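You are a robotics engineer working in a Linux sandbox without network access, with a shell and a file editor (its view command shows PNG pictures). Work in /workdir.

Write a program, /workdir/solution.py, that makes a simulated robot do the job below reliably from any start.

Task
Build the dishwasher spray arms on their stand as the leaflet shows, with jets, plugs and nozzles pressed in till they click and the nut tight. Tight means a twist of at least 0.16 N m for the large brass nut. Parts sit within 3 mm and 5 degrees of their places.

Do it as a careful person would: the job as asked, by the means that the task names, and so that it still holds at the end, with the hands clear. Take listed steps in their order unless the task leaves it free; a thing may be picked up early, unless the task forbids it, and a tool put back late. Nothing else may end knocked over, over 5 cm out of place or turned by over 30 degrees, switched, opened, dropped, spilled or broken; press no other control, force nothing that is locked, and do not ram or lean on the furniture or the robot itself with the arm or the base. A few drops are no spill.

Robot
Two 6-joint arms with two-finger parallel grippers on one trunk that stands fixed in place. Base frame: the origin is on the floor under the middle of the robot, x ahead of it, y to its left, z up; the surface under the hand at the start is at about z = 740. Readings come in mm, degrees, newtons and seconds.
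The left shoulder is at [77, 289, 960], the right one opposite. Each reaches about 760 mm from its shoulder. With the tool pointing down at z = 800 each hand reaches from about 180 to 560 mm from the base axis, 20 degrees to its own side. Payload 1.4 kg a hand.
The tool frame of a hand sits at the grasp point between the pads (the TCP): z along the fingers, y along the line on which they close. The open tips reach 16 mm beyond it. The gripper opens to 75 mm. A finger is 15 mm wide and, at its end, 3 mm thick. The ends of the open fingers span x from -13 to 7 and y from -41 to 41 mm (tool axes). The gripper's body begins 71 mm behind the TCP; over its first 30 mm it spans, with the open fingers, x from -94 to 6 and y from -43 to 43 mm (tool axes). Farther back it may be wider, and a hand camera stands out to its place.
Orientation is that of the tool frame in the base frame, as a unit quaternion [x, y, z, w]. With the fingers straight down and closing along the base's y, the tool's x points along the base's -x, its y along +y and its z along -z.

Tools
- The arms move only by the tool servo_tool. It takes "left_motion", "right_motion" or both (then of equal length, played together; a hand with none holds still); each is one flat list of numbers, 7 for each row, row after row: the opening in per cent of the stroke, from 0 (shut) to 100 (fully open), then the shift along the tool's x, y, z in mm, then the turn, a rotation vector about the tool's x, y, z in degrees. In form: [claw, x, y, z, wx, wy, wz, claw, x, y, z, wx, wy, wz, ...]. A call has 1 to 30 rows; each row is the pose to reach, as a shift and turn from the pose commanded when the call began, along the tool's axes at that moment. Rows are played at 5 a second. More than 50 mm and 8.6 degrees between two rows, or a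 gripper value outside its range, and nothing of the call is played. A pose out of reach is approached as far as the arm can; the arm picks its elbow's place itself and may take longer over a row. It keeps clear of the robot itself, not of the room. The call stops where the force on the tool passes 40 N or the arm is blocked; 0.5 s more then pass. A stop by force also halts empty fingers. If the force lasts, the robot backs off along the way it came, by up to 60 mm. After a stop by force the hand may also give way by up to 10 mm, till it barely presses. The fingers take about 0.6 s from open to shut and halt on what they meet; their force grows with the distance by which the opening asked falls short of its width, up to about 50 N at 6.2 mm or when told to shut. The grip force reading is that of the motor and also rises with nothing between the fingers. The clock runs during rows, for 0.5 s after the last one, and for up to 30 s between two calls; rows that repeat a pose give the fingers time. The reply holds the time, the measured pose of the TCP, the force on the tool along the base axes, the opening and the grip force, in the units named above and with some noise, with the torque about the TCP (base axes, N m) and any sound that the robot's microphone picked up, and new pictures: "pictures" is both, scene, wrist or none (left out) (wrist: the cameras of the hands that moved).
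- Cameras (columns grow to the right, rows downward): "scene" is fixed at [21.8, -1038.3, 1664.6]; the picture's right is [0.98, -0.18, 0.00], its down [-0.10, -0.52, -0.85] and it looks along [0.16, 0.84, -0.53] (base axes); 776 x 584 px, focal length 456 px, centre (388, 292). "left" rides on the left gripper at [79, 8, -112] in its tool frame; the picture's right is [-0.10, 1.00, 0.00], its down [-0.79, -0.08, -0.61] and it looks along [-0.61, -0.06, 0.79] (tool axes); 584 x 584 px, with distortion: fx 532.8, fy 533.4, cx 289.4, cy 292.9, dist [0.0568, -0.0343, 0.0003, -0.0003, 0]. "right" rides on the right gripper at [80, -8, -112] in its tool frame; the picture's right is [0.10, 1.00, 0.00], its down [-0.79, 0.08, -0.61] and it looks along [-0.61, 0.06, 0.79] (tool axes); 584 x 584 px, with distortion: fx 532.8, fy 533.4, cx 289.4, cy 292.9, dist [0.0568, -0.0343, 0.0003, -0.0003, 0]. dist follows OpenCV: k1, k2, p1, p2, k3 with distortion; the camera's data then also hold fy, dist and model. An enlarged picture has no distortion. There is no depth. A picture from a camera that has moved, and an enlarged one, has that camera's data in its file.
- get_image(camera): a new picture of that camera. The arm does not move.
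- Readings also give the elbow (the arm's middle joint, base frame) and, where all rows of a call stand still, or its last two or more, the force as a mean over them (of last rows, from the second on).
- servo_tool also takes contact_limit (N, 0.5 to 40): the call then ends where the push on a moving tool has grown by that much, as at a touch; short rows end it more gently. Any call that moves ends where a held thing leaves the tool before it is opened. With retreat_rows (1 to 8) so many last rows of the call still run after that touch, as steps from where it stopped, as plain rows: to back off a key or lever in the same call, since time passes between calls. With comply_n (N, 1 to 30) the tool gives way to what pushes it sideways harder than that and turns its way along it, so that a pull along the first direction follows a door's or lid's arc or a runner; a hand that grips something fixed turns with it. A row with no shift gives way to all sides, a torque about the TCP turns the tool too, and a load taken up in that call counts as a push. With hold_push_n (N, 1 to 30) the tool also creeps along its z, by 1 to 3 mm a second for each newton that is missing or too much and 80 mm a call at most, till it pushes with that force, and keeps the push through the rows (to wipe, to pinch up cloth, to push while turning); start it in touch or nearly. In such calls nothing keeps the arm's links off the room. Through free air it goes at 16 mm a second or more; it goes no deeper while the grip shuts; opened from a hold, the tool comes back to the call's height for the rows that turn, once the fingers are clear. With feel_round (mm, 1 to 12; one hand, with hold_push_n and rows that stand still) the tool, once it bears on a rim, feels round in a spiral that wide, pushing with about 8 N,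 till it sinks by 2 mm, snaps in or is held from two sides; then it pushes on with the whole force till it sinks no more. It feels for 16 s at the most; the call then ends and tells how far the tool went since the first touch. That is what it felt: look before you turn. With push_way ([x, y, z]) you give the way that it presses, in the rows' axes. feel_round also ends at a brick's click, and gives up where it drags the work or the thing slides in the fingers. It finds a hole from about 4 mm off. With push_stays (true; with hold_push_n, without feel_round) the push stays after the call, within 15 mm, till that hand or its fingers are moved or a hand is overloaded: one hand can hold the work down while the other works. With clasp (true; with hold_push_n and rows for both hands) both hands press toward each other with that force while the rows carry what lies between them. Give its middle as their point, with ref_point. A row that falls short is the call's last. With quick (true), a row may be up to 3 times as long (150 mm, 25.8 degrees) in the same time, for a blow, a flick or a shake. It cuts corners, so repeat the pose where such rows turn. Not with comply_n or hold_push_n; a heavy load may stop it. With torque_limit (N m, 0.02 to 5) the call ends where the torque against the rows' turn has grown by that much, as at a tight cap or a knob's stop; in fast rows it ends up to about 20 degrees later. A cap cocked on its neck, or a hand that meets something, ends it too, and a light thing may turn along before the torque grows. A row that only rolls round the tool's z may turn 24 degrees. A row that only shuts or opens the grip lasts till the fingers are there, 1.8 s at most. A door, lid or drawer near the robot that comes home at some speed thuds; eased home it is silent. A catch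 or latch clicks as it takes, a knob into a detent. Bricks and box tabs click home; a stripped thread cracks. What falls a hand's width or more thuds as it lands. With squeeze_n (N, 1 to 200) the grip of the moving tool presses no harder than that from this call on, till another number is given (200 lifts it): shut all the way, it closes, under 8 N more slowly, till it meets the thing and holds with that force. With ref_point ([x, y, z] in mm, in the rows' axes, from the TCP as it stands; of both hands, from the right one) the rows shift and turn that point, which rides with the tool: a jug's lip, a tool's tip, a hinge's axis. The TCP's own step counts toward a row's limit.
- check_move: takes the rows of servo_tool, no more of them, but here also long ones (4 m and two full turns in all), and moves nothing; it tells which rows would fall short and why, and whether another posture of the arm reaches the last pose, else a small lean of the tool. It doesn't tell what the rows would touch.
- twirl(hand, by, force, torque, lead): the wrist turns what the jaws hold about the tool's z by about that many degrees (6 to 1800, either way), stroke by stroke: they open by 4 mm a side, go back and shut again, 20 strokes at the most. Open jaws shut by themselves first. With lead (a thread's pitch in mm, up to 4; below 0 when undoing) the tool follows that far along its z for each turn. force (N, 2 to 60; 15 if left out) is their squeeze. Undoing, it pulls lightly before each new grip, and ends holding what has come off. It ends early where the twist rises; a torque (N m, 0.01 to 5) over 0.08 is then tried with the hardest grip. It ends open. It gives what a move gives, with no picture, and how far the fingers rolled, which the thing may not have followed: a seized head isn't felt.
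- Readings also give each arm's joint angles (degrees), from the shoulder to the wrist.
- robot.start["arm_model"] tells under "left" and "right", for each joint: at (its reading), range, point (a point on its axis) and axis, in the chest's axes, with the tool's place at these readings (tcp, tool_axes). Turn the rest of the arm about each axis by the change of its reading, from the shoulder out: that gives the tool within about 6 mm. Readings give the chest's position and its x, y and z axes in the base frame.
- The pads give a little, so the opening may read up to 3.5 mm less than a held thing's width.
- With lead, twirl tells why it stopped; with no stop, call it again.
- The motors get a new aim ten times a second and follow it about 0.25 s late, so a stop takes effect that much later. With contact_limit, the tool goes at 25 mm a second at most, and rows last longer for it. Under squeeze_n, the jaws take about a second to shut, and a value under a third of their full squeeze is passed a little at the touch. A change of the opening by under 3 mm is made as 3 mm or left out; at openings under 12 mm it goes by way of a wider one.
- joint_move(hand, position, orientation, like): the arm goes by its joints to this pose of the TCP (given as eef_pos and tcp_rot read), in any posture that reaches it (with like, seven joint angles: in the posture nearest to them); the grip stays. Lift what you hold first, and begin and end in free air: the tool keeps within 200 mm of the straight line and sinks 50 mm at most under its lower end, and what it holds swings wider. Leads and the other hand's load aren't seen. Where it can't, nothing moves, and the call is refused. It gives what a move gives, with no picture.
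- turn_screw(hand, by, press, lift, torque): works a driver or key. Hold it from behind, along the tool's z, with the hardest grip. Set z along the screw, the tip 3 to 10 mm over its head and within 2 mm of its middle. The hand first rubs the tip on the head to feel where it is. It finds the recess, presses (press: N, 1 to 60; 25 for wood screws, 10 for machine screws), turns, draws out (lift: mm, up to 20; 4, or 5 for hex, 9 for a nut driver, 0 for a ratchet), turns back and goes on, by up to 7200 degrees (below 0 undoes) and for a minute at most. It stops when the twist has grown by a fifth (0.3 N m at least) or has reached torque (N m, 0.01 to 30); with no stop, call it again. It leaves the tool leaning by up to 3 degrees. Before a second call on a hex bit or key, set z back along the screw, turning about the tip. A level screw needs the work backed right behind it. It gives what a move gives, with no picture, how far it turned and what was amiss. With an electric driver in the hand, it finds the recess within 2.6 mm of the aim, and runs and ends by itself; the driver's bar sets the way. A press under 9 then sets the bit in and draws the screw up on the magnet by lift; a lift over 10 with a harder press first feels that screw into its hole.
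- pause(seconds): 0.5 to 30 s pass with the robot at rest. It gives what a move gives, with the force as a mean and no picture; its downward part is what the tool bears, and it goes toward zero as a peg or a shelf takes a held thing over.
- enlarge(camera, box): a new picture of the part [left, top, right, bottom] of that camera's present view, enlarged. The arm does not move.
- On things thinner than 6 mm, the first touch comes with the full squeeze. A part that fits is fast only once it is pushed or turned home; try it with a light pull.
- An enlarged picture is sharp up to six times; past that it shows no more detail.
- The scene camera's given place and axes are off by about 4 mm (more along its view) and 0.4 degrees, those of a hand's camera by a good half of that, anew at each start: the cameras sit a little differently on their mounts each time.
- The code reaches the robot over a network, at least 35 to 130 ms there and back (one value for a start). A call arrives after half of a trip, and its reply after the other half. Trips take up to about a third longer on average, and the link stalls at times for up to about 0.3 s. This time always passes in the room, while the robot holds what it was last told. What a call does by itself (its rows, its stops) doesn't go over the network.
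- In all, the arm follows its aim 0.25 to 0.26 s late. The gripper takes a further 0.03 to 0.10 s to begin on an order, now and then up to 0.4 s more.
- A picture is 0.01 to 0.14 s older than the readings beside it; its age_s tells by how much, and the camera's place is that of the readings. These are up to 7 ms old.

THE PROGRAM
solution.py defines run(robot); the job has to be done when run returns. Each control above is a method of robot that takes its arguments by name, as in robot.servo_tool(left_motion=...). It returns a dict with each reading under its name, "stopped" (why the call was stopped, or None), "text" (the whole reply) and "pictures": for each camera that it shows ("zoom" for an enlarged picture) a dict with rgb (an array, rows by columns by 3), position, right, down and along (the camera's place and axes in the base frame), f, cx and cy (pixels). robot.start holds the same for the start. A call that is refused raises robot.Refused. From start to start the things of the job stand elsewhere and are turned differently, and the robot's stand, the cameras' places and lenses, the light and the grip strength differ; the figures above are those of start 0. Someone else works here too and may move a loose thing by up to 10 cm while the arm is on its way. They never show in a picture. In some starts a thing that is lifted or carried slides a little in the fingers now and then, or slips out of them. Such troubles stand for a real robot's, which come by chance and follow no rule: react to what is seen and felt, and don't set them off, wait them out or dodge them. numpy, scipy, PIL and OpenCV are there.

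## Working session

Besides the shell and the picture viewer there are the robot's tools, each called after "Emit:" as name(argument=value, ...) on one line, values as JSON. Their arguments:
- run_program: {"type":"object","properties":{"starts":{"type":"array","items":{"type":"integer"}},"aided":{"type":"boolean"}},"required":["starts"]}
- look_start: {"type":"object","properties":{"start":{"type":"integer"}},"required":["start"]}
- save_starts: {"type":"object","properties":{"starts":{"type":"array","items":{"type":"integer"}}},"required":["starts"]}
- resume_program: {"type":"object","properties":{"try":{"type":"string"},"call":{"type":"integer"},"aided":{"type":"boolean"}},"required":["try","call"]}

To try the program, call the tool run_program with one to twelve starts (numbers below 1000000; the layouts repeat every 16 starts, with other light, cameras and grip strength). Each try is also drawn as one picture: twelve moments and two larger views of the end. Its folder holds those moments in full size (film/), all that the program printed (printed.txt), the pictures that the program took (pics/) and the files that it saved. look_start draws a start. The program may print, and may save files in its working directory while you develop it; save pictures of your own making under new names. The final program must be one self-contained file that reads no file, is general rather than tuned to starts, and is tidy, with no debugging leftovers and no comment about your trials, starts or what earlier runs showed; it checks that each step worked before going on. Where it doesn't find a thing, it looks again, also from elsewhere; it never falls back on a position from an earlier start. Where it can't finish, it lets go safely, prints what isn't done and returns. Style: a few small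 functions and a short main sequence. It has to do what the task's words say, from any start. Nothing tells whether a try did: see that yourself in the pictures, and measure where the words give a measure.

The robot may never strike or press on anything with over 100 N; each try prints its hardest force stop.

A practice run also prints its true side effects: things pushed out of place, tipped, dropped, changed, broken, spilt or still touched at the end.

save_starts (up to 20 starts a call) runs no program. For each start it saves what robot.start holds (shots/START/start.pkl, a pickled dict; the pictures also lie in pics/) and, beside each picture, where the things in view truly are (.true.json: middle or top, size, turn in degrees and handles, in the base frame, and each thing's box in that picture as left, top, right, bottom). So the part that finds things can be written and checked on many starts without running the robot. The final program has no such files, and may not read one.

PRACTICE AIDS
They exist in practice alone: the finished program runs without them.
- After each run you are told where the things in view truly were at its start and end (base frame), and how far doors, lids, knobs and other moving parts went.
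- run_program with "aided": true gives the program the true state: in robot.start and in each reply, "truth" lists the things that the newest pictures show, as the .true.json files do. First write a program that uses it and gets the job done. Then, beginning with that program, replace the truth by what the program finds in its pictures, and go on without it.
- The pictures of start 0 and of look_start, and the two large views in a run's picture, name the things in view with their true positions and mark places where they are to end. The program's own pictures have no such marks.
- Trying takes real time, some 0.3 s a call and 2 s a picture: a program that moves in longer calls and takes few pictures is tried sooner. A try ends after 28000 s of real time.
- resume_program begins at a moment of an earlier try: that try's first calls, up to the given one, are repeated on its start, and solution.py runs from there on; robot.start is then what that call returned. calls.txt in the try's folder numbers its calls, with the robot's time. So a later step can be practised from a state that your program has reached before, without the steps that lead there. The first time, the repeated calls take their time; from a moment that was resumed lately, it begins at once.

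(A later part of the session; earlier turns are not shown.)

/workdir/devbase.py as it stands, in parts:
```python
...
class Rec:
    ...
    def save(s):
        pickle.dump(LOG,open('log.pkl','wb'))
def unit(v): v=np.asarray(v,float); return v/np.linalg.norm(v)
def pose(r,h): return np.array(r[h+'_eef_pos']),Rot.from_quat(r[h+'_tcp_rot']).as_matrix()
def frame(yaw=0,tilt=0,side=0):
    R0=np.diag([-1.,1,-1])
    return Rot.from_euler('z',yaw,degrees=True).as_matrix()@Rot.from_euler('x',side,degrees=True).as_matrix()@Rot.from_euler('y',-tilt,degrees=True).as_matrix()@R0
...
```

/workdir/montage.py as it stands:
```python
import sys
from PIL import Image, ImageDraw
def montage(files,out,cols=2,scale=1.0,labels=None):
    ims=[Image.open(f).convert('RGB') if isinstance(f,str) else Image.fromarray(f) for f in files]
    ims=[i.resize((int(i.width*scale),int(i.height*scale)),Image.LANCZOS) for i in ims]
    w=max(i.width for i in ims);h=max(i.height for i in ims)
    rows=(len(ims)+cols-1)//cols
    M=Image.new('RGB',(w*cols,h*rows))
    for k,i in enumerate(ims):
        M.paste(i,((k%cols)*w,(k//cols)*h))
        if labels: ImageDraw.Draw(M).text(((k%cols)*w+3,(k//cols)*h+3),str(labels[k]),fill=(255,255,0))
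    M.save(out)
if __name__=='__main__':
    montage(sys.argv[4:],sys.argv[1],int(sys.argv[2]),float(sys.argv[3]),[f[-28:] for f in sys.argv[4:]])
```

```bash
cd /workdir; cat runs/004*/printed.txt | cut -c1-220
```

```text
time_s: 3.4
left_eef_pos: [370.2, 151.6, 900.5]
left_tcp_rot: [0.18, 0.981, -0.019, 0.074]
left_wrist_force: [-3.6, 1.5, 0.2]
left_moment: [0.01, 0.1, -0.06]
left_opening: 75.0
left_gripper_force: 0.1
left_joint angles: [25.0, 19.2, 0.0, 99.4, 52.6, 90.0, 4.2]
left_elbow: [156.9, 254.8, 1209.0]
right_eef_pos: [268.2, -450.1, 983.5]
right_tcp_rot: [0.006, 1.0, 0.0, -0.008]
right_wrist_force: [0.6, 0.1, -0.4]
right_moment: [-0.02, 0.0, -0.02]
right_opening: 75.0
right_gripper_force: 0.1
right_joint angles: [-30.6, 5.4, 0.0, 98.3, 77.1, 90.5, -29.8]
right_elbow: [99.0, -323.0, 1222.9]
left joints allow a turn about the tool's z of: [130.0, -110.0]
chest position: [-0.1, -0.1, 959.9]
chest axes: [[1.0, 0.0, 0.0], [0.0, 1.0, 0.0], [0.0, 0.0, 1.0]]
head pan, tilt: [-0.4, 57.3] 1.8331081867218018 dict_keys(['stopped', 'text', 'time_s', 'left_eef_pos', 'left_tcp_rot', 'left_wrist_force', 'left_moment', 'left_opening', 'left_gripper_force', 'left_joint angles', 'left_
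(array([-9.8,  1.6,  0.5]), array([-0.13,  1.39, -0.85]))
0.5586469173431396
(array([-1.3,  0.3,  0.4]), array([ 0.16,  0.07, -0.22]))
0.5880486965179443
(array([-0.4,  0.2,  0.2]), array([0.01, 0.09, 0.22]))
1.0901532173156738
(array([ 0.5, -0.1,  0.2]), array([-0.01, -0.02,  0.22]))
0.7770938873291016
(array([ 0.7, -0.1,  0.3]), array([-0.03, -0.13,  0.23]))
0.7215595245361328
(array([ 1. , -0.2,  0.4]), array([-0.05, -0.24,  0.23]))
0.5948996543884277
0 0.5 [0.1 0.2 0. ] [24.8, 20.2, 0.0, 98.0, 51.6, 90.8, 4.9] [-3.4, 0.8, 0.1] 0.77 10.4
0 0.5 [ 0.1 -0.1  0. ] [24.8, 20.2, 0.0, 98.0, 51.6, 90.8, 4.9] [-3.0, 0.8, 0.5] 0.89 11.2
0 0.5 [ 0.2 -0.1  0. ] [24.8, 20.2, 0.0, 98.0, 51.6, 90.8, 4.9] [-2.2, 0.0, 0.0] 1.2 12.1
0 0.5 [ 0.1 -0.2  0. ] [24.8, 20.2, 0.0, 98.0, 51.5, 90.8, 4.9] [-1.5, 0.7, 0.6] 0.69 12.9
0 0.5 [0. 0. 0.] [24.8, 20.2, 0.0, 98.0, 51.5, 90.8, 4.9] [-1.9, 0.8, -0.1] 0.66 13.7
0 0.5 [ 0.1 -0.1  0. ] [24.8, 20.2, 0.0, 98.0, 51.5, 90.9, 4.9] [-0.7, 0.1, 1.3] 0.68 14.5
0 0.5 [ 0.2 -0.1  0. ] [24.8, 20.2, 0.0, 98.0, 51.4, 90.9, 4.9] [0.7, 0.0, 1.0] 0.68 15.4
0 0.5 [0. 0. 0.] [24.8, 20.2, 0.0, 98.0, 51.4, 90.9, 4.9] [-0.4, -0.2, 0.7] 0.48 16.2
0 -0.5 [ 0.2  0.3 -0.1] [24.8, 20.2, 0.0, 98.0, 51.3, 90.9, 4.9] [0.6, -0.9, 0.6] 0.58 17.0
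0 -0.5 [ 0.  -0.2  0. ] [24.8, 20.2, 0.0, 98.0, 51.3, 90.9, 4.9] [-1.0, -0.5, 0.7] 0.85 17.8
0 -0.5 [0. 0. 0.] [24.8, 20.2, 0.0, 98.0, 51.3, 90.9, 4.9] [-0.3, 0.3, 0.4] 0.47 18.6
0 -0.5 [-0.1 -0.3  0. ] [24.9, 20.3, 0.0, 98.0, 51.4, 90.9, 4.9] [-2.3, 1.1, 0.9] 0.61 19.5
0 -0.5 [ 0.4  0.2 -0.1] [24.8, 20.3, 0.0, 98.0, 51.4, 90.9, 4.9] [-2.1, 0.5, -0.6] 0.62 20.3
0 -0.5 [ 0.  -0.2  0. ] [24.8, 20.3, 0.0, 98.0, 51.4, 90.9, 4.9] [-2.2, 1.9, -0.2] 0.58 21.2
0 -0.5 [0.1 0.1 0. ] [24.8, 20.3, 0.0, 97.9, 51.4, 90.9, 4.9] [-3.7, 1.9, -0.1] 0.53 22.1
0 -0.5 [ 0.1 -0.1  0. ] [24.8, 20.3, 0.0, 97.9, 51.4, 90.9, 4.9] [-2.7, 1.6, -0.1] 0.79 22.9
0 -0.5 [0.1 0.  0. ] [24.8, 20.3, 0.0, 97.9, 51.4, 90.9, 4.9] [-3.4, 1.8, -1.0] 0.46 23.8
0 -0.5 [ 0.  -0.2  0. ] [24.8, 20.3, 0.0, 97.9, 51.4, 90.9, 4.9] [-5.9, 1.3, -0.9] 0.46 24.6
0 -0.5 [0.1 0.  0.1] [24.8, 20.3, 0.0, 97.9, 51.4, 90.9, 4.9] [-4.9, 1.7, -2.0] 0.53 25.5
0 -0.5 [0.1 0.1 0.1] [24.8, 20.3, 0.0, 97.8, 51.4, 90.9, 4.9] [-5.4, 1.7, -0.8] 0.46 26.3
0 -0.5 [ 0.1 -0.1  0.1] [24.8, 20.4, 0.0, 97.8, 51.4, 90.9, 4.9] [-5.1, 2.7, -0.7] 0.44 27.1
0 -0.5 [ 1.7 -0.5  0.5] [24.8, 20.6, 0.0, 97.4, 51.4, 90.9, 4.9] [-5.1, 2.0, -1.3] 0.77 27.9
0 -0.5 [ 0.9 -0.1  0.3] [24.8, 20.6, 0.0, 97.3, 51.4, 90.9, 4.9] [-5.4, 2.9, -0.7] 0.45 28.8
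0 -0.5 [ 0.1 -0.1  0.1] [24.8, 20.6, 0.0, 97.2, 51.4, 90.9, 4.9] [-5.3, 3.0, -1.2] 0.48 29.6
0 2 [ 0.  -0.3  0.1] [24.8, 20.6, 0.0, 97.2, 51.4, 90.9, 4.9] [-4.2, 1.5, -0.1] 0.5 30.4
0 2 [0.1 0.3 0. ] [24.8, 20.6, 0.0, 97.3, 51.3, 90.9, 4.9] [-0.3, -0.7, -0.1] 0.52 31.3
0 2 [-0.2 -0.2  0. ] [24.8, 20.6, 0.0, 97.3, 51.3, 90.9, 4.9] [1.9, -2.1, 1.3] 0.48 32.1
0 2 [-0.7  0.5 -0.7] [24.8, 20.6, 0.0, 97.5, 51.3, 90.9, 4.9] [3.0, -0.8, 0.4] 0.74 33.0
1 0.5 [-0.1  0.1 -0.1] [24.8, 20.6, 0.0, 97.5, 51.3, 90.9, 4.9] [2.3, -1.0, 1.0] 0.45 33.8
1 0.5 [ 0.1  0.3 -0.1] [24.7, 20.6, 0.0, 97.5, 51.3, 90.9, 4.9] [2.1, -1.3, 1.9] 0.56 34.6
1 0.5 [-0.1  0.   0. ] [24.7, 20.6, 0.0, 97.5, 51.3, 90.9, 4.9] [1.5, -0.1, 0.8] 0.45 35.5
1 0.5 [ 0.1  0.1 -0.1] [24.7, 20.6, 0.0, 97.5, 51.3, 90.9, 4.9] [2.0, -1.1, 2.0] 0.46 36.3
1 0.5 [-0.4  0.1 -0.2] [24.7, 20.6, 0.0, 97.6, 51.3, 90.9, 4.9] [2.0, -1.4, 1.6] 0.51 37.1
1 0.5 [-0.1  0.1 -0.1] [24.7, 20.6, 0.0, 97.6, 51.3, 90.9, 4.9] [1.6, -2.5, 1.7] 0.51 38.0
1 0.5 [ 0.4  0.7 -0.1] [24.6, 20.5, 0.0, 97.6, 51.3, 90.9, 4.9] [2.6, -1.5, 1.5] 0.91 38.8
1 0.5 [ 0.1  0.6 -0.2] [24.5, 20.5, 0.0, 97.6, 51.3, 90.9, 4.9] [2.3, -1.0, 1.3] 0.48 39.6
1 -0.5 [0. 0. 0.] [24.5, 20.6, 0.0, 97.6, 51.3, 90.9, 4.9] [2.0, -1.2, 0.3] 0.6 40.4
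1 -0.5 [ 0.   0.  -0.1] [24.5, 20.5, 0.0, 97.6, 51.3, 90.9, 4.9] [1.7, -1.1, 1.5] 0.44 41.3
1 -0.5 [-0.2 -0.2  0. ] [24.5, 20.6, 0.0, 97.7, 51.3, 90.9, 4.9] [1.2, -0.7, 1.2] 0.56 42.1
1 -0.5 [-0.1 -0.2 -0.1] [24.6, 20.5, 0.0, 97.7, 51.2, 90.9, 4.9] [3.4, -2.2, 1.3] 0.44 42.9
1 -0.5 [ 0.2 -0.4  0.3] [24.6, 20.5, 0.0, 97.7, 51.2, 90.9, 4.9] [2.3, -0.8, 1.6] 0.46 43.8
1 -0.5 [-0.3 -0.5 -0.1] [24.7, 20.5, 0.0, 97.7, 51.2, 90.9, 4.9] [2.5, -1.4, 1.7] 0.75 44.6
1 -0.5 [-0.1  0.  -0.1] [24.7, 20.5, 0.0, 97.7, 51.2, 90.9, 4.9] [2.2, -1.3, 1.5] 0.43 45.4
1 -0.5 [-0.4  0.1  0.1] [24.7, 20.5, 0.0, 97.7, 51.2, 90.9, 4.9] [2.4, -1.3, 1.7] 0.43 46.2
1 -0.5 [-0.1 -0.1 -0.1] [24.7, 20.5, 0.0, 97.8, 51.2, 90.9, 4.9] [2.7, -0.9, 1.6] 0.43 47.0
1 -0.5 [-0.1 -0.2  0. ] [24.8, 20.5, 0.0, 97.8, 51.2, 90.9, 4.9] [2.8, -0.7, 1.2] 0.44 47.9
1 -0.5 [-0.1 -0.1  0. ] [24.8, 20.5, 0.0, 97.8, 51.2, 90.9, 4.9] [2.1, 0.3, 0.7] 0.5 48.7
1 -0.5 [ 0.   0.  -0.1] [24.8, 20.5, 0.0, 97.8, 51.2, 90.9, 5.0] [0.7, 0.4, 1.1] 0.5 49.5
1 -0.5 [-0.1 -0.1  0. ] [24.8, 20.5, 0.0, 97.8, 51.2, 90.9, 5.0] [1.4, -0.2, 1.6] 0.77 50.4
1 -0.5 [ 0.   0.  -0.1] [24.8, 20.5, 0.0, 97.8, 51.2, 90.9, 5.0] [1.5, -0.5, 1.5] 0.49 51.2
1 -0.5 [-0.1  0.   0. ] [24.8, 20.5, 0.0, 97.8, 51.2, 90.9, 5.0] [1.3, -0.1, 1.9] 0.56 52.0
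1 -0.5 [-0.3 -1.  -0.1] [25.0, 20.5, 0.0, 97.8, 51.2, 90.9, 5.0] [1.1, 1.0, 0.8] 0.48 52.9
1 2 [ 0.1  0.3 -0.1] [25.0, 20.5, 0.0, 97.8, 51.2, 90.9, 4.9] [2.0, -0.7, 2.1] 0.58 53.7
1 2 [ 0.2  0.7 -0.1] [24.8, 20.5, 0.0, 97.8, 51.2, 90.9, 4.9] [1.9, -1.2, 0.3] 0.55 54.5
1 2 [ 0.3  0.9 -0.2] [24.7, 20.5, 0.0, 97.9, 51.1, 90.9, 4.9] [1.3, -1.2, 1.0] 0.84 55.4
1 2 [0.6 1.1 0. ] [24.5, 20.5, 0.0, 97.9, 51.1, 90.9, 4.9] [1.7, -2.2, -0.2] 0.51 56.3
2 0.5 [-0.1  0.  -0.1] [24.5, 20.5, 0.0, 97.9, 51.1, 90.9, 4.9] [2.6, -0.9, 0.9] 0.45 57.1
2 0.5 [0.  0.1 0. ] [24.5, 20.5, 0.0, 97.9, 51.1, 90.9, 4.9] [1.3, -0.9, 0.4] 0.55 57.9
2 0.5 [ 0.3 -0.1 -0.1] [24.5, 20.5, 0.0, 97.9, 51.1, 90.9, 4.9] [1.6, -0.3, 0.5] 0.46 58.8
2 0.5 [ 0.   0.1 -0.1] [24.5, 20.5, 0.0, 97.9, 51.0, 90.9, 4.9] [1.4, -1.5, 2.0] 0.52 59.6
2 0.5 [ 0.8 -0.4  0.1] [24.5, 20.5, 0.0, 97.9, 50.8, 90.9, 4.9] [1.2, -1.2, 1.8] 0.81 60.4
2 0.5 [ 0.   0.1 -0.1] [24.5, 20.5, 0.0, 97.9, 50.8, 90.9, 4.9] [2.4, -1.6, 2.1] 0.49 61.2
2 0.5 [-0.1  0.  -0.1] [24.5, 20.5, 0.0, 97.9, 50.8, 90.9, 4.9] [1.5, -0.7, 2.1] 0.43 62.0
2 0.5 [ 0.8 -0.3  0. ] [24.5, 20.6, 0.0, 98.0, 50.6, 90.9, 4.9] [2.3, -1.5, 1.2] 0.52 62.9
2 -0.5 [0. 0. 0.] [24.4, 20.6, 0.0, 98.0, 50.6, 90.9, 4.9] [1.8, -1.3, 2.4] 0.49 63.7
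2 -0.5 [-0.1  0.1 -0.1] [24.4, 20.5, 0.0, 98.0, 50.5, 90.9, 4.9] [1.8, -2.2, 1.8] 0.52 64.5
2 -0.5 [ 0.   0.1 -0.1] [24.4, 20.5, 0.0, 98.0, 50.5, 90.9, 4.9] [1.7, -2.0, 1.8] 0.48 65.3
2 -0.5 [-0.1  0.   0. ] [24.4, 20.5, 0.0, 98.0, 50.6, 90.9, 4.9] [0.1, -1.3, 0.5] 0.8 66.2
2 -0.5 [0. 0. 0.] [24.4, 20.5, 0.0, 98.0, 50.5, 90.9, 4.9] [1.7, -1.1, 1.0] 0.44 67.0
2 -0.5 [ 0.   0.2 -0.1] [24.4, 20.5, 0.0, 98.1, 50.5, 90.9, 4.8] [2.2, -1.5, 1.2] 0.5 67.8
2 -0.5 [-0.1  0.   0. ] [24.4, 20.5, 0.0, 98.1, 50.5, 90.9, 4.8] [2.2, -1.6, 1.4] 0.53 68.7
2 -0.5 [0. 0. 0.] [24.4, 20.5, 0.0, 98.1, 50.5, 90.9, 4.8] [1.3, -0.9, 0.3] 0.5 69.5
2 -0.5 [-0.1  0.   0. ] [24.4, 20.5, 0.0, 98.1, 50.5, 90.9, 4.8] [0.8, -0.3, 0.8] 0.48 70.3
2 -0.5 [0. 0. 0.] [24.4, 20.5, 0.0, 98.1, 50.6, 90.9, 4.8] [1.0, -1.0, 0.0] 0.48 71.2
2 -0.5 [0.  0.1 0. ] [24.4, 20.5, 0.0, 98.1, 50.6, 90.9, 4.8] [1.2, -0.9, 0.1] 0.77 72.0
2 -0.5 [ 0.  -0.1 -0.1] [24.4, 20.5, 0.0, 98.1, 50.6, 90.9, 4.8] [0.9, -0.6, -0.5] 0.66 72.9
2 -0.5 [-0.1  0.1  0. ] [24.4, 20.5, 0.0, 98.1, 50.6, 90.9, 4.8] [1.0, -0.9, -0.5] 0.52 73.9
2 -0.5 [0.1 0.1 0. ] [24.4, 20.5, 0.0, 98.1, 50.6, 90.9, 4.8] [1.4, -0.6, -0.6] 0.49 74.7
2 -0.5 [0.  0.  0.1] [24.4, 20.5, 0.0, 98.1, 50.6, 90.9, 4.8] [0.9, -1.2, -1.0] 0.55 75.6
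2 -0.5 [0. 0. 0.] [24.3, 20.5, 0.0, 98.1, 50.6, 90.9, 4.8] [-0.7, -0.3, -1.6] 0.47 76.4
2 2 [0. 0. 0.] [24.4, 20.5, 0.0, 98.1, 50.6, 90.9, 4.8] [0.2, -0.2, -0.8] 0.8 77.2
2 2 [ 0.  -0.1 -0.1] [24.4, 20.5, 0.0, 98.1, 50.5, 90.9, 4.8] [0.1, -0.8, 1.3] 0.42 78.1
2 2 [ 0.   0.1 -0.1] [24.4, 20.5, 0.0, 98.1, 50.5, 90.9, 4.8] [2.3, -0.8, 1.3] 0.45 78.9
2 2 [ 0.   0.1 -0.1] [24.3, 20.5, 0.0, 98.1, 50.5, 90.9, 4.8] [1.4, -0.6, 1.7] 0.43 79.7
taken 1.2223849296569824 dict_keys(['stopped', 'text', 'taken', 'truth', 'pictures', 'real'])
2.09 times; it has an f, cx and cy of its own 1.2499699592590332 dict_keys(['stopped', 'text', '2.09 times; it has an f, cx and cy of its own', 'truth', 'pictures', 'real'])
time_s: 82.7
left_eef_pos: [385.8, 151.2, 897.9]
left_tcp_rot: [0.168, 0.981, -0.016, 0.093]
left_wrist_force: [1.9, -1.1, 1.4]
left_mean force: [1.03, -0.96, 1.43]
left_moment: [0.0, 0.05, 0.03]
left_opening: 75.0
left_gripper_force: 0.1
left_joint angles: [24.3, 20.5, 0.0, 98.2, 50.5, 90.9, 4.8]
left_elbow: [162.8, 254.0, 1207.2]
right_eef_pos: [268.2, -450.1, 983.5]
right_tcp_rot: [0.006, 1.0, 0.0, -0.008]
right_wrist_force: [0.2, 0.6, -0.4]
right_mean force: [0.08, -0.17, -0.01]
right_moment: [0.0, -0.03, 0.02]
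right_opening: 75.0
right_gripper_force: 0.1
right_joint angles: [-30.6, 5.4, 0.0, 98.3, 77.1, 90.5, -29.8]
right_elbow: [99.0, -323.0, 1222.9]
chest position: [-0.1, -0.1, 959.9]
chest axes: [[1.0, 0.0, 0.0], [0.0, 1.0, 0.0], [0.0, 0.0, 1.0]]
head pan, tilt: [-0.4, 57.3] 1.1729719638824463
left hand would fall short: row 1 (row 1: joint 4 at its end (1 is at the shoulder); short by 160.0 mm and 0.0 degrees; no clear posture reaches the last pose from here) 0.5413980484008789
time_s: 83.9
left_eef_pos: [404.7, 305.4, 901.2]
left_tcp_rot: [-0.017, 1.0, 0.007, 0.022]
left_wrist_force: [-5.9, 0.5, -0.6]
left_moment: [0.01, -0.13, 0.09]
left_opening: 75.0
left_gripper_force: 0.0
left_joint angles: [-0.7, 25.1, 0.0, 91.4, 61.0, 90.8, 1.2]
left_elbow: [191.9, 301.9, 1198.9]
right_eef_pos: [268.3, -450.0, 983.5]
right_tcp_rot: [0.006, 1.0, 0.0, -0.008]
right_wrist_force: [0.5, 0.3, 0.4]
right_moment: [0.02, 0.0, 0.0]
right_opening: 75.0
right_gripper_force: 0.0
right_joint angles: [-30.6, 5.4, 0.0, 98.3, 77.1, 90.5, -29.8]
right_elbow: [99.0, -323.0, 1222.9]
chest position: [-0.1, -0.1, 959.9]
chest axes: [[1.0, 0.0, 0.0], [0.0, 1.0, 0.0], [0.0, 0.0, 1.0]]
head pan, tilt: [-0.4, 57.3] 0.5882885456085205
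```

```bash
cd /workdir; R=runs/004_start15; ls $R/pics; python montage.py v/a.png 2 1 $R/pics/001_left.png $R/pics/002_zoom.png; python - <<'EOF'
import pickle
L=pickle.load(open('runs/004_start15/log.pkl','rb'))
for n,k,o in L:
    if n in('get_image','enlarge'):
        print(n,k,{c:{a:b for a,b in p.items() if a!='rgb'} for c,p in o['pictures'].items()})
        print(o['truth'])
EOF
```

```text
000_left.json
000_left.png
000_right.json
000_right.png
000_scene.json
000_scene.png
106_left.json
106_left.png
107_zoom.json
107_zoom.png
get_image {'camera': 'left'} {'left': {'position': array([295.7, 191.6, 993.6]), 'right': array([0.4218, 0.9065, 0.0179]), 'down': array([ 0.5959, -0.2921,  0.7481]), 'along': array([ 0.6834, -0.3048, -0.6634]), 'f': 532.8, 'cx': 289.4, 'cy': 292.9, 'fy': 533.4, 'dist': array([ 0.0568, -0.0343,  0.0003, -0.0003,  0.    ]), 'model': 'radial', 'age_s': 0.034}}
[{'name': 'spray arm stand', 'centre': [518.0, -52.0, 812.0], 'size': [156.0, 156.0, 145.0], 'yaw': -98.0, 'tilt': 0, 'foot_top_z': [740.0, 885.0]}, {'name': 'white bearing ring', 'centre': [333.0, -333.0, 745.0], 'size': [36.0, 36.0, 10.0], 'yaw': 179.0, 'tilt': 0, 'foot_top_z': [740.0, 750.0]}, {'name': 'steel wash arm', 'centre': [388.0, 2.0, 765.0], 'size': [300.0, 40.0, 22.0], 'yaw': -88.0, 'tilt': 0, 'foot_top_z': [754.0, 776.0]}, {'name': 'orange spacer', 'centre': [427.0, -430.0, 755.0], 'size': [28.0, 28.0, 30.0], 'yaw': 133.0, 'tilt': 0, 'foot_top_z': [740.0, 770.0]}, {'name': 'green rinse arm', 'centre': [325.0, -1.0, 762.0], 'size': [270.0, 32.0, 16.0], 'yaw': -88.0, 'tilt': 0, 'foot_top_z': [754.0, 770.0]}, {'name': 'white bearing ring', 'centre': [534.0, -448.0, 745.0], 'size': [36.0, 36.0, 10.0], 'yaw': -89.0, 'tilt': 0, 'foot_top_z': [740.0, 750.0]}, {'name': 'blue wash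 jet', 'centre': [398.0, 222.0, 756.0], 'size': [16.0, 16.0, 21.0], 'yaw': 62.0, 'tilt': 90, 'foot_top_z': [748.0, 764.0]}, {'name': 'blue wash jet', 'centre': [486.0, 352.0, 756.0], 'size': [16.0, 16.0, 21.0], 'yaw': 74.0, 'tilt': 90, 'foot_top_z': [748.0, 764.0]}, {'name': 'blue wash jet', 'centre': [348.0, 227.0, 750.0], 'size': [16.0, 16.0, 21.0], 'yaw': 148.0, 'tilt': 180, 'foot_top_z': [740.0, 761.0]}, {'name': 'blue wash jet', 'centre': [396.0, 351.0, 756.0], 'size': [16.0, 16.0, 21.0], 'yaw': -2.0, 'tilt': 90, 'foot_top_z': [748.0, 764.0]}, {'name': 'blue wash jet', 'centre': [490.0, 212.0, 756.0], 'size': [16.0, 16.0, 21.0], 'yaw': 123.0, 'tilt': 90, 'foot_top_z': [748.0, 764.0]}, {'name': 'blue wash jet', 'centre': [576.0, 395.0, 748.0], 'size': [16.0, 16.0, 21.0], 'yaw': -92.0, 'tilt': 90, 'foot_top_z': [740.0, 757.0]}, {'name': 'red end plug', 'centre': [528.0, 382.0, 758.0], 'size': [22.0, 22.0, 21.0], 'yaw': -116.0, 'tilt': 0, 'foot_top_z': [748.0, 769.0]}, {'name': 'red end plug', 'centre': [447.0, 377.0, 758.0], 'size': [22.0, 22.0, 21.0], 'yaw': -86.0, 'tilt': 0, 'foot_top_z': [748.0, 769.0]}, {'name': 'yellow rinse nozzle', 'centre': [571.0, -305.0, 755.0], 'size': [14.0, 14.0, 20.0], 'yaw': 163.0, 'tilt': 90, 'foot_top_z': [746.0, 763.0]}, {'name': 'yellow rinse nozzle', 'centre': [427.0, -262.0, 755.0], 'size': [14.0, 14.0, 20.0], 'yaw': 138.0, 'tilt': 90, 'foot_top_z': [746.0, 763.0]}]
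enlarge {'camera': 'left', 'box': [150, 150, 430, 430]} {'zoom': {'position': array([295.7, 191.7, 993.6]), 'right': array([0.4218, 0.9065, 0.018 ]), 'down': array([ 0.5959, -0.2921,  0.7481]), 'along': array([ 0.6834, -0.3048, -0.6634]), 'f': 1115.5, 'cx': 290.5, 'cy': 297.9, 'age_s': 0.041}}
[{'name': 'spray arm stand', 'centre': [518.0, -52.0, 812.0], 'size': [156.0, 156.0, 145.0], 'yaw': -98.0, 'tilt': 0, 'foot_top_z': [740.0, 885.0]}, {'name': 'white bearing ring', 'centre': [333.0, -333.0, 745.0], 'size': [36.0, 36.0, 10.0], 'yaw': 179.0, 'tilt': 0, 'foot_top_z': [740.0, 750.0]}, {'name': 'steel wash arm', 'centre': [388.0, 2.0, 765.0], 'size': [300.0, 40.0, 22.0], 'yaw': -88.0, 'tilt': 0, 'foot_top_z': [754.0, 776.0]}, {'name': 'orange spacer', 'centre': [427.0, -430.0, 755.0], 'size': [28.0, 28.0, 30.0], 'yaw': 133.0, 'tilt': 0, 'foot_top_z': [740.0, 770.0]}, {'name': 'green rinse arm', 'centre': [325.0, -1.0, 762.0], 'size': [270.0, 32.0, 16.0], 'yaw': -88.0, 'tilt': 0, 'foot_top_z': [754.0, 770.0]}, {'name': 'white bearing ring', 'centre': [534.0, -448.0, 745.0], 'size': [36.0, 36.0, 10.0], 'yaw': -89.0, 'tilt': 0, 'foot_top_z': [740.0, 750.0]}, {'name': 'blue wash jet', 'centre': [398.0, 222.0, 756.0], 'size': [16.0, 16.0, 21.0], 'yaw': 62.0, 'tilt': 90, 'foot_top_z': [748.0, 764.0]}, {'name': 'blue wash jet', 'centre': [486.0, 352.0, 756.0], 'size': [16.0, 16.0, 21.0], 'yaw': 74.0, 'tilt': 90, 'foot_top_z': [748.0, 764.0]}, {'name': 'blue wash jet', 'centre': [348.0, 227.0, 750.0], 'size': [16.0, 16.0, 21.0], 'yaw': 148.0, 'tilt': 180, 'foot_top_z': [740.0, 761.0]}, {'name': 'blue wash jet', 'centre': [396.0, 351.0, 756.0], 'size': [16.0, 16.0, 21.0], 'yaw': -2.0, 'tilt': 90, 'foot_top_z': [748.0, 764.0]}, {'name': 'blue wash jet', 'centre': [490.0, 212.0, 756.0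], 'size': [16.0, 16.0, 21.0], 'yaw': 123.0, 'tilt': 90, 'foot_top_z': [748.0, 764.0]}, {'name': 'blue wash jet', 'centre': [576.0, 395.0, 748.0], 'size': [16.0, 16.0, 21.0], 'yaw': -92.0, 'tilt': 90, 'foot_top_z': [740.0, 757.0]}, {'name': 'red end plug', 'centre': [528.0, 382.0, 758.0], 'size': [22.0, 22.0, 21.0], 'yaw': -116.0, 'tilt': 0, 'foot_top_z': [748.0, 769.0]}, {'name': 'red end plug', 'centre': [447.0, 377.0, 758.0], 'size': [22.0, 22.0, 21.0], 'yaw': -86.0, 'tilt': 0, 'foot_top_z': [748.0, 769.0]}, {'name': 'yellow rinse nozzle', 'centre': [571.0, -305.0, 755.0], 'size': [14.0, 14.0, 20.0], 'yaw': 163.0, 'tilt': 90, 'foot_top_z': [746.0, 763.0]}, {'name': 'yellow rinse nozzle', 'centre': [427.0, -262.0, 755.0], 'size': [14.0, 14.0, 20.0], 'yaw': 138.0, 'tilt': 90, 'foot_top_z': [746.0, 763.0]}]Traceback (most recent call last):
  File "/workdir/montage.py", line 14, in <module>
    montage(sys.argv[4:],sys.argv[1],int(sys.argv[2]),float(sys.argv[3]),[f[-28:] for f in sys.argv[4:]])
    ~~~~~~~^^^^^^^^^^^^^^^^^^^^^^^^^^^^^^^^^^^^^^^^^^^^^^^^^^^^^^^^^^^^^^^^^^^^^^^^^^^^^^^^^^^^^^^^^^^^^^
  File "/workdir/montage.py", line 4, in montage
    ims=[Image.open(f).convert('RGB') if isinstance(f,str) else Image.fromarray(f) for f in files]
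         ~~~~~~~~~~^^^
    fp = builtins.open(filename, "rb")
FileNotFoundError: [Errno 2] No such file or directory: 'runs/004_start15/pics/001_left.png'
```

View /workdir/v/a.png

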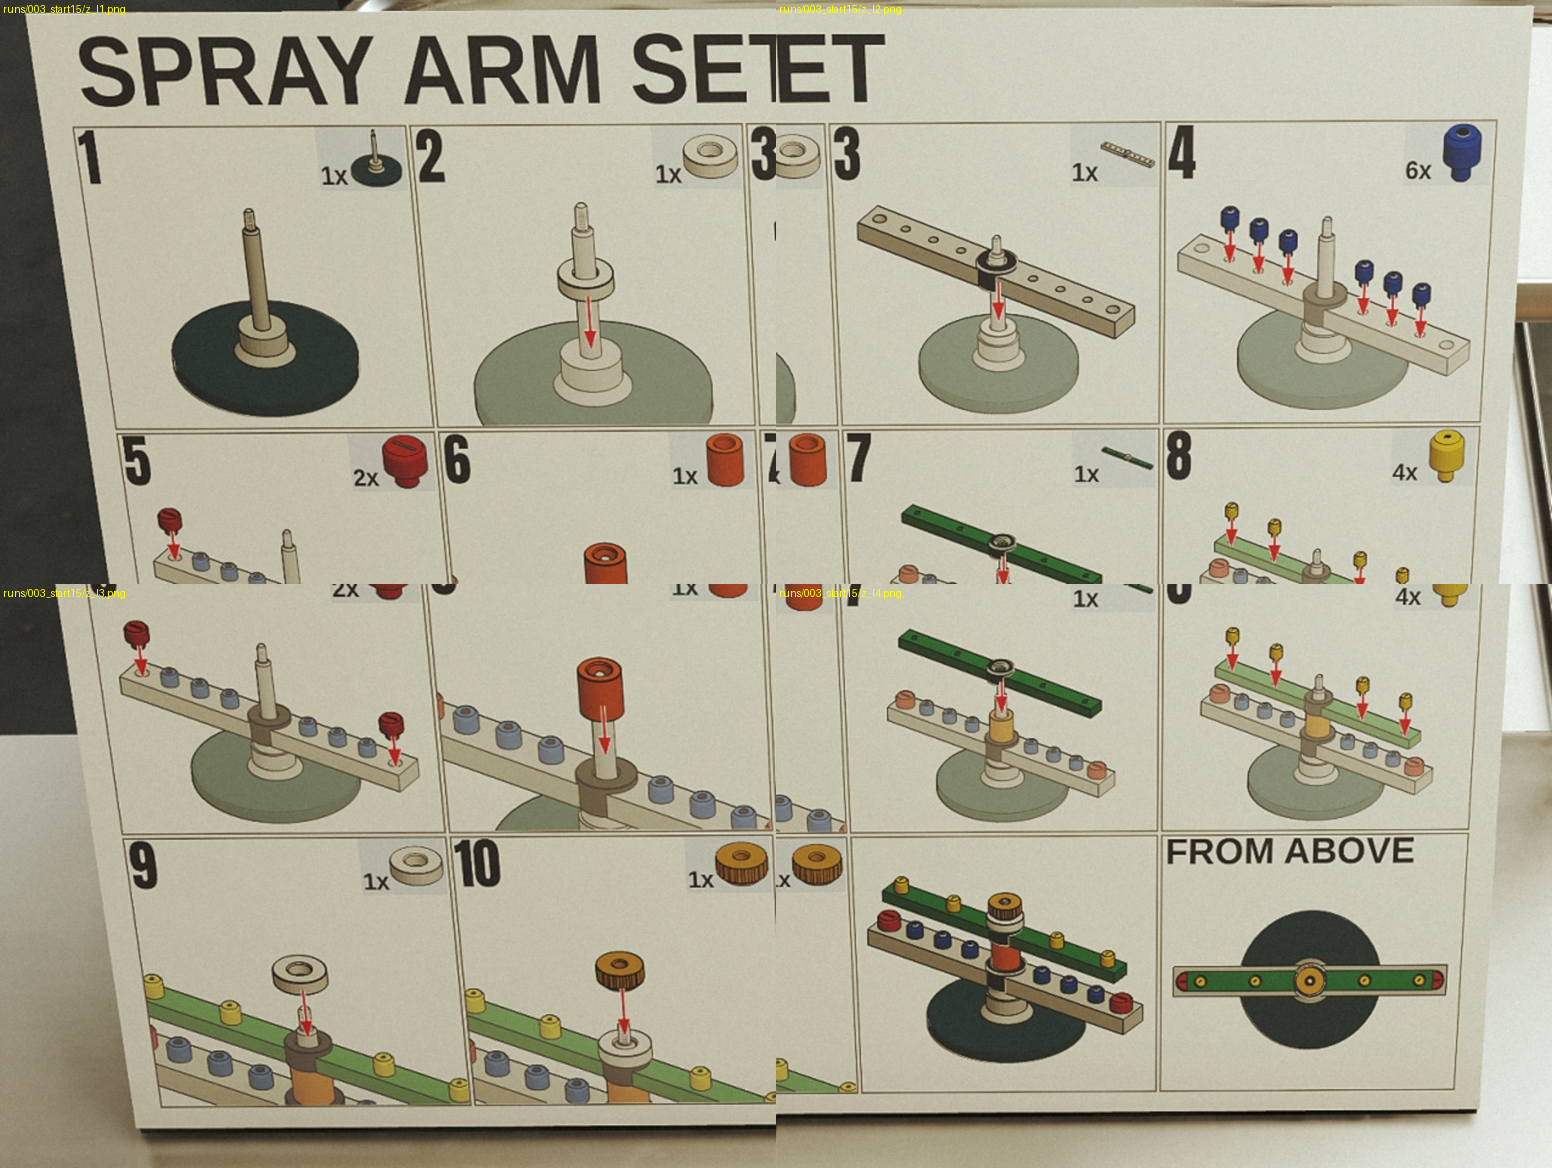

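```bash
cd /workdir; R=runs/004_start15; python montage.py v/a.png 2 1 $R/pics/106_left.png $R/pics/107_zoom.png
```

```text
(no output)
```

View /workdir/v/a.png

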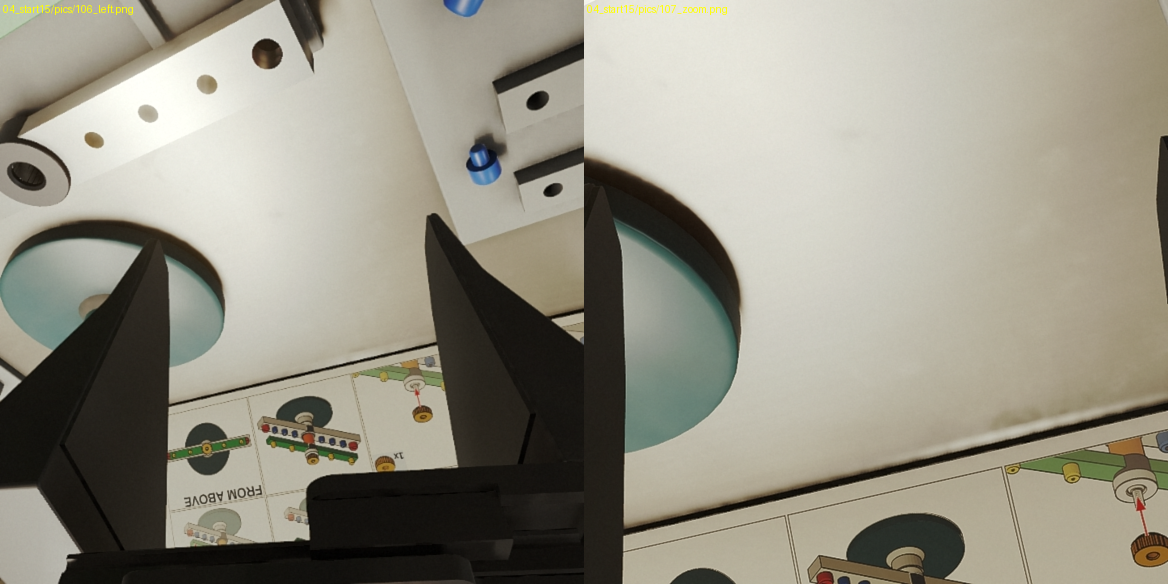

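```bash
cd /workdir; python - <<'EOF'
import pickle,numpy as np
from scipy.spatial.transform import Rotation as Rot
np.set_printoptions(precision=2,suppress=True,linewidth=200)
for s in range(0,16,3):
  d=pickle.load(open(f'shots/{s}/start.pkl','rb'))
  for h in ['left','right']:
    m=d['arm_model'][h]; idx=[0,1,3,4,5,6]
    P=np.array(m['point'])[idx];A=np.array(m['axis'])[idx];q=np.array(m['at'])[idx]
    T=np.array(m['tcp']);X=np.array(m['tool_axes']).T
    q0=np.array([0,0,90,0,90,0])
    for j in range(5,-1,-1):
        R=Rot.from_rotvec(A[j]/np.linalg.norm(A[j])*np.radians(q0[j]-q[j])).as_matrix()
        for k in range(j+1,6): P[k]=P[j]+R@(P[k]-P[j]);A[k]=R@A[k]
        T=P[j]+R@(T-P[j]);X=R@X
    print(s,h,P.ravel(),T)
    if s==0: print(A,X)
    c=d['pictures'][h];p=np.array(d[h+'_eef_pos']);R=Rot.from_quat(d[h+'_tcp_rot']).as_matrix()
    print('   cam',R.T@(c['position']-p),R.T@c['along'],R.T@c['right'],c['f'],c['fy'],c['cx'],c['cy'],c['dist'], np.array(m['tcp'])+[0,0,960]-p)
EOF
```

```text
0 left [ 60.   300.   -40.9   80.   300.01   0.    80.04 300.01 263.97 325.02 300.02 324.02 399.   300.03 363.48 434.33 300.02 323.98] [565.28 299.95 280.02]
[[ 0.  0. -1.]
 [-0.  1.  0.]
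 [-0.  1.  0.]
 [-0.  1.  0.]
 [-0. -0.  1.]
 [-1.  0. -0.]] [[ 0.  0.  1.]
 [ 0.  1. -0.]
 [-1.  0.  0.]]
   cam [  79.57    7.24 -112.52] [-0.61 -0.06  0.79] [-0.1  1.   0. ] 532.8 533.4 289.4 292.9 [ 0.06 -0.03  0.   -0.    0.  ] [ 0.  -0.1  0.1]
0 right [  60.   -300.    -40.9    79.99 -300.01    0.     80.   -300.01  264.    325.03 -299.94  324.03  399.1  -300.01  363.46  434.35 -300.    324.02] [ 565.35 -299.97  279.95]
[[ 0.  0.  1.]
 [-0.  1.  0.]
 [-0.  1. -0.]
 [-0.  1.  0.]
 [-0. -0. -1.]
 [ 1.  0. -0.]] [[-0. -0.  1.]
 [-0.  1.  0.]
 [-1. -0. -0.]]
   cam [  79.03   -7.41 -111.82] [-0.61  0.06  0.79] [0.1 1.  0. ] 532.8 533.4 289.4 292.9 [ 0.06 -0.03  0.   -0.    0.  ] [ 0.   0.  -0.1]
3 left [ 60.   300.   -40.9   79.98 299.98   0.    80.   299.97 263.97 324.98 300.02 324.03 398.99 300.07 363.53 434.29 300.08 324.05] [565.35 300.   280.11]
   cam [  79.38    7.45 -112.59] [-0.61 -0.06  0.79] [-0.1  1.   0. ] 532.8 533.4 289.4 292.9 [ 0.06 -0.03  0.   -0.    0.  ] [-0.1  0.   0. ]
3 right [  60.   -300.    -40.9    80.03 -300.01    0.     79.94 -299.94  264.01  324.98 -299.98  324.05  398.98 -299.96  363.55  434.35 -300.01  324.06] [ 565.3  -299.94  280.11]
   cam [  79.7    -7.33 -111.58] [-0.61  0.06  0.79] [ 0.1  1.  -0. ] 532.8 533.4 289.4 292.9 [ 0.06 -0.03  0.   -0.    0.  ] [ 0.1  0.  -0.1]
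6 left [ 60.   300.   -40.9   80.04 299.94   0.    80.02 300.01 264.01 324.96 299.95 324.03 399.02 299.94 363.55 434.26 300.01 324.07] [565.27 299.93 280.06]
   cam [  79.8     7.72 -112.57] [-0.61 -0.06  0.79] [-0.1  1.   0. ] 532.8 533.4 289.4 292.9 [ 0.06 -0.03  0.   -0.    0.  ] [ 0.   0.  -0.1]
6 right [  60.   -300.    -40.9    79.97 -299.94    0.     79.99 -299.99  263.99  324.95 -299.93  324.05  398.95 -300.01  363.59  434.3  -299.95  324.04] [ 565.27 -299.96  280.09]
   cam [  78.88   -7.89 -111.63] [-0.61  0.06  0.79] [0.1 1.  0. ] 532.8 533.4 289.4 292.9 [ 0.06 -0.03  0.   -0.    0.  ] [-0.1 -0.1  0. ]
9 left [ 60.   300.   -40.9   80.01 299.95  -0.    79.98 299.94 264.02 324.93 299.99 323.97 398.88 300.02 363.48 434.23 300.03 324.04] [565.24 300.04 280.04]
   cam [  78.76    8.06 -112.73] [-0.61 -0.06  0.79] [-0.1  1.  -0. ] 532.8 533.4 289.4 292.9 [ 0.06 -0.03  0.   -0.    0.  ] [ 0.1 -0.1  0. ]
9 right [  60.   -300.    -40.9    80.   -300.      0.     80.05 -300.    264.02  325.   -299.96  324.02  399.04 -300.03  363.49  434.3  -300.04  324.03] [ 565.33 -300.06  280.01]
   cam [  80.2    -7.55 -111.82] [-0.61  0.06  0.79] [ 0.09  1.   -0.  ] 532.8 533.4 289.4 292.9 [ 0.06 -0.03  0.   -0.    0.  ] [ 0.  -0.1  0.1]
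12 left [ 60.   300.   -40.9   79.97 299.99   0.    80.01 300.01 263.98 325.   300.04 323.99 398.97 300.05 363.46 434.32 299.98 323.99] [565.29 300.03 280.03]
   cam [  79.77    7.7  -112.69] [-0.61 -0.06  0.79] [-0.1  1.   0. ] 532.8 533.4 289.4 292.9 [ 0.06 -0.03  0.   -0.    0.  ] [0.1 0.  0. ]
12 right [  60.   -300.    -40.9    79.95 -299.96   -0.     79.99 -299.92  264.01  324.98 -299.95  323.99  398.96 -300.01  363.53  434.3  -300.04  323.95] [ 565.27 -300.03  279.98]
   cam [  78.64   -7.49 -111.41] [-0.61  0.06  0.79] [0.1 1.  0. ] 532.8 533.4 289.4 292.9 [ 0.06 -0.03  0.   -0.    0.  ] [ 0.1  0.2 -0.2]
15 left [ 60.   300.   -40.9   80.01 299.95   0.    80.02 299.99 263.96 324.99 299.97 323.96 399.02 299.96 363.44 434.32 300.   323.93] [565.24 300.05 279.97]
   cam [  79.19    7.5  -112.54] [-0.61 -0.06  0.79] [-0.1  1.   0. ] 532.8 533.4 289.4 292.9 [ 0.06 -0.03  0.   -0.    0.  ] [ 0.  -0.2  0. ]
15 right [  60.   -300.    -40.9    80.   -300.03    0.     80.03 -300.02  263.98  324.98 -299.98  323.93  398.95 -300.01  363.41  434.29 -299.99  323.96] [ 565.2  -300.1   279.92]
   cam [  79.91   -7.25 -111.54] [-0.61  0.06  0.79] [ 0.1  1.  -0. ] 532.8 533.4 289.4 292.9 [ 0.06 -0.03  0.   -0.    0.  ] [ 0.1  0.  -0.1]
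```

```bash
cd /workdir; cat > kin.py <<'EOF'
SIDE={'left':1,'right':-1}
LIMITS=np.radians([[-140,140],[-88,118],[-88,85],[-88,88],[-88,88],[-118,118]])
def turn(axis,a):
    c,s=np.cos(a),np.sin(a); T=np.eye(4); i,j=(axis+1)%3,(axis+2)%3
    T[i,i]=T[j,j]=c; T[j,i]=s; T[i,j]=-s
    return T
def shift(x,y,z):
    T=np.eye(4); T[:3,3]=x,y,z
    return T
AXES=[2,1,1,1,2,0]
LINKS=[shift(20,0,0),shift(0,0,264),shift(245,0,60),shift(74,0,0),np.eye(4),shift(166.3,0,-44)@turn(1,np.pi/2)]
def chain(h,q):
    T=shift(60,300*SIDE[h],960); out=[]
    for ax,a,L in zip(AXES,q,LINKS):
        out.append(T); T=T@turn(ax,a)@L
    return out+[T]
def fk(h,q): return chain(h,q)[-1]
def jac(h,q):
    C=chain(h,q); p=C[-1][:3,3]
    return np.array([np.r_[np.cross(T[:3,a],p-T[:3,3]),T[:3,a]] for T,a in zip(C,AXES)]).T
def ik(h,T):
    w=T[:3,3]-166.3*T[:3,2]-44*T[:3,0]-[60,300*SIDE[h],960]
    yaw=np.arctan2(w[1],w[0]); R=turn(2,-yaw)[:3,:3]@T[:3,:3]
    side=np.arcsin(np.clip(R[1,2],-1,1)); pitch=np.arctan2(-R[2,2],R[0,2])
    M=(turn(1,pitch)@turn(2,side))[:3,:3].T@R
    roll=np.arctan2(M[2,1],M[1,1])
    r=np.hypot(w[0],w[1])-20-74*np.cos(pitch); z=w[2]+74*np.sin(pitch)
    a,b=264,np.hypot(245,60); c=(r*r+z*z-a*a-b*b)/(2*a*b)
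    if abs(c)>1: return None
    bend=np.arccos(c)
    sh=np.arctan2(r,z)-np.arctan2(b*np.sin(bend),a+b*np.cos(bend)); el=bend-np.arctan2(245,60)
    return np.array([yaw,sh,el,pitch-sh-el,side,roll])
def joints(r,h):
    a=np.radians(r[h+'_joint angles']); s=SIDE[h]
    return np.array([-s*a[0],a[1],a[3]-np.pi/2,a[4],s*(a[5]-np.pi/2),-s*a[6]])
def mk(p,R):
    T=np.eye(4); T[:3,:3]=R; T[:3,3]=p
    return T
def inv(T): return mk(-T[:3,:3].T@T[:3,3],T[:3,:3].T)
def rv(T): return Rot.from_matrix(T[:3,:3]).as_rotvec(degrees=True)
def ok(q,m=3): return q is not None and np.all(q>LIMITS[:,0]+np.radians(m)) and np.all(q<LIMITS[:,1]-np.radians(m))
EOF
cat > e2.py <<'EOF'
def play(rb,h,cmd,qs,claw=100,**kw):
    T0=fk(h,cmd[h]); rows=[]
    for q in qs:
        D=inv(T0)@fk(h,q); rows+=[claw,*D[:3,3],*rv(D)]
    o=rb.servo_tool(**{h+'_motion':[float(x) for x in rows]},**kw)
    o['qc']=np.array(qs); o['h']=h
    cmd[h]=np.array(qs[-1])
    return o
def path(h,a,b):
    for n in range(1,29):
        qs=[a+(b-a)*i/n for i in range(n+1)]; Ts=[fk(h,q) for q in qs]
        Ds=[inv(x)@y for x,y in zip(Ts,Ts[1:])]
        if all(np.linalg.norm(D[:3,3])<40 and np.linalg.norm(rv(D))<7.5 for D in Ds): return qs[1:]
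def clear(h,q):
    T=fk(h,q)
    for p in [(0,0,16),(-94,40,-71),(-94,-40,-71),(105,0,-105),(-90,0,-150)]:
        x=T@np.r_[p,1]
        if x[2]<800 or (np.hypot(x[0]-518,x[1]+52)<90 and x[2]<920) or (x[0]>620 and -150<x[1]<350) or x[0]<170 or x[1]*SIDE[h]<-150: return False
    return True
def run(robot):
    rb=Rec(robot); rng=np.random.default_rng(1)
    cmd={h:ik(h,mk(*pose(robot.start,h))) for h in SIDE}
    try:
        for b in [[250,95,450,250],[170,250,320,380],[310,230,480,390],[470,240,620,380]]: rb.enlarge(camera='scene',box=b)
        for h in SIDE:
            home=cmd[h].copy(); n=0
            while n<36:
                tg={'left':[[450,290,760],[360,40,770],[720,90,850]],'right':[[520,-290,760],[360,-40,770],[720,30,850]]}[h][n%3]
                R=frame(rng.uniform(-110,110) ,rng.uniform(-35,55),rng.uniform(-35,35))
                d=R@unit([-0.5,0,0.86]); c=np.array(tg)-d*rng.uniform(240,380)
                if n%3==2 and d[0]<0.6: continue
                q=ik(h,mk(c-R@[79,0,-112],R))
                if not ok(q,5) or q[2]<-1: continue
                qs=path(h,cmd[h],q)
                if qs is None or not all(clear(h,x) for x in qs): continue
                o=play(rb,h,cmd,qs+[q]*2,pictures='wrist'); n+=1
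                if o['stopped']: print(o['stopped'])
                if n%3==0:
                    for k in range(3):
                        s=rng.choice([-1,1],6)*np.radians([2,2,2,4,4,4])
                        play(rb,h,cmd,[q+s*.5,q+s,q+s,q+s]); play(rb,h,cmd,[q+s*.5,q,q,q])
                    o=play(rb,h,cmd,[q,q,q],pictures='wrist')
            qs=path(h,cmd[h],home); play(rb,h,cmd,qs)
    finally: rb.save()
EOF
cat devbase.py kin.py > dv.py; python - <<'EOF'
from dv import *
L=pickle.load(open('runs/004_start15/log.pkl','rb'))
for i in [0,1,5,-1]:
  for h in SIDE:
    r=L[i][2]; q=joints(r,h); T=mk(*pose(r,h)); print(fk(h,q)[:3,3]-T[:3,3], np.degrees(ik(h,T)-q))
EOF
cat dv.py e2.py > solution.py
```

```text
[ 0.2  -0.06  0.06] [-0.    0.02  0.01  0.02  0.07 -0.02]
[-0.1   0.04  0.05] [-0.    0.01 -0.   -0.01  0.04 -0.11]
[0.25 0.08 0.03] [-0.04 -0.    0.01  0.03  0.04 -0.04]
[-0.1  -0.06  0.05] [ 0.01 -0.    0.01 -0.01  0.04 -0.1 ]
[ 0.26 -0.23  0.26] [ 0.01 -0.05  0.13 -0.07  0.02 -0.03]
[-0.1  -0.06  0.05] [ 0.01 -0.    0.01 -0.01  0.04 -0.1 ]
[-0.19  0.21  0.26] [-0.03  0.04  0.   -0.06  0.02 -0.06]
[-0.2  -0.16  0.05] [ 0.04  0.    0.   -0.01  0.04 -0.07]
```

Emit:
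run_program(starts=[15,31])

```text
start 15: the simulator could not run this start; take another

start 31: the simulator could not run this start; take another
```

```bash
cd /workdir; ls runs
```

```text
002_start1
003_start15
004_start15
005_start15
005_start31
```

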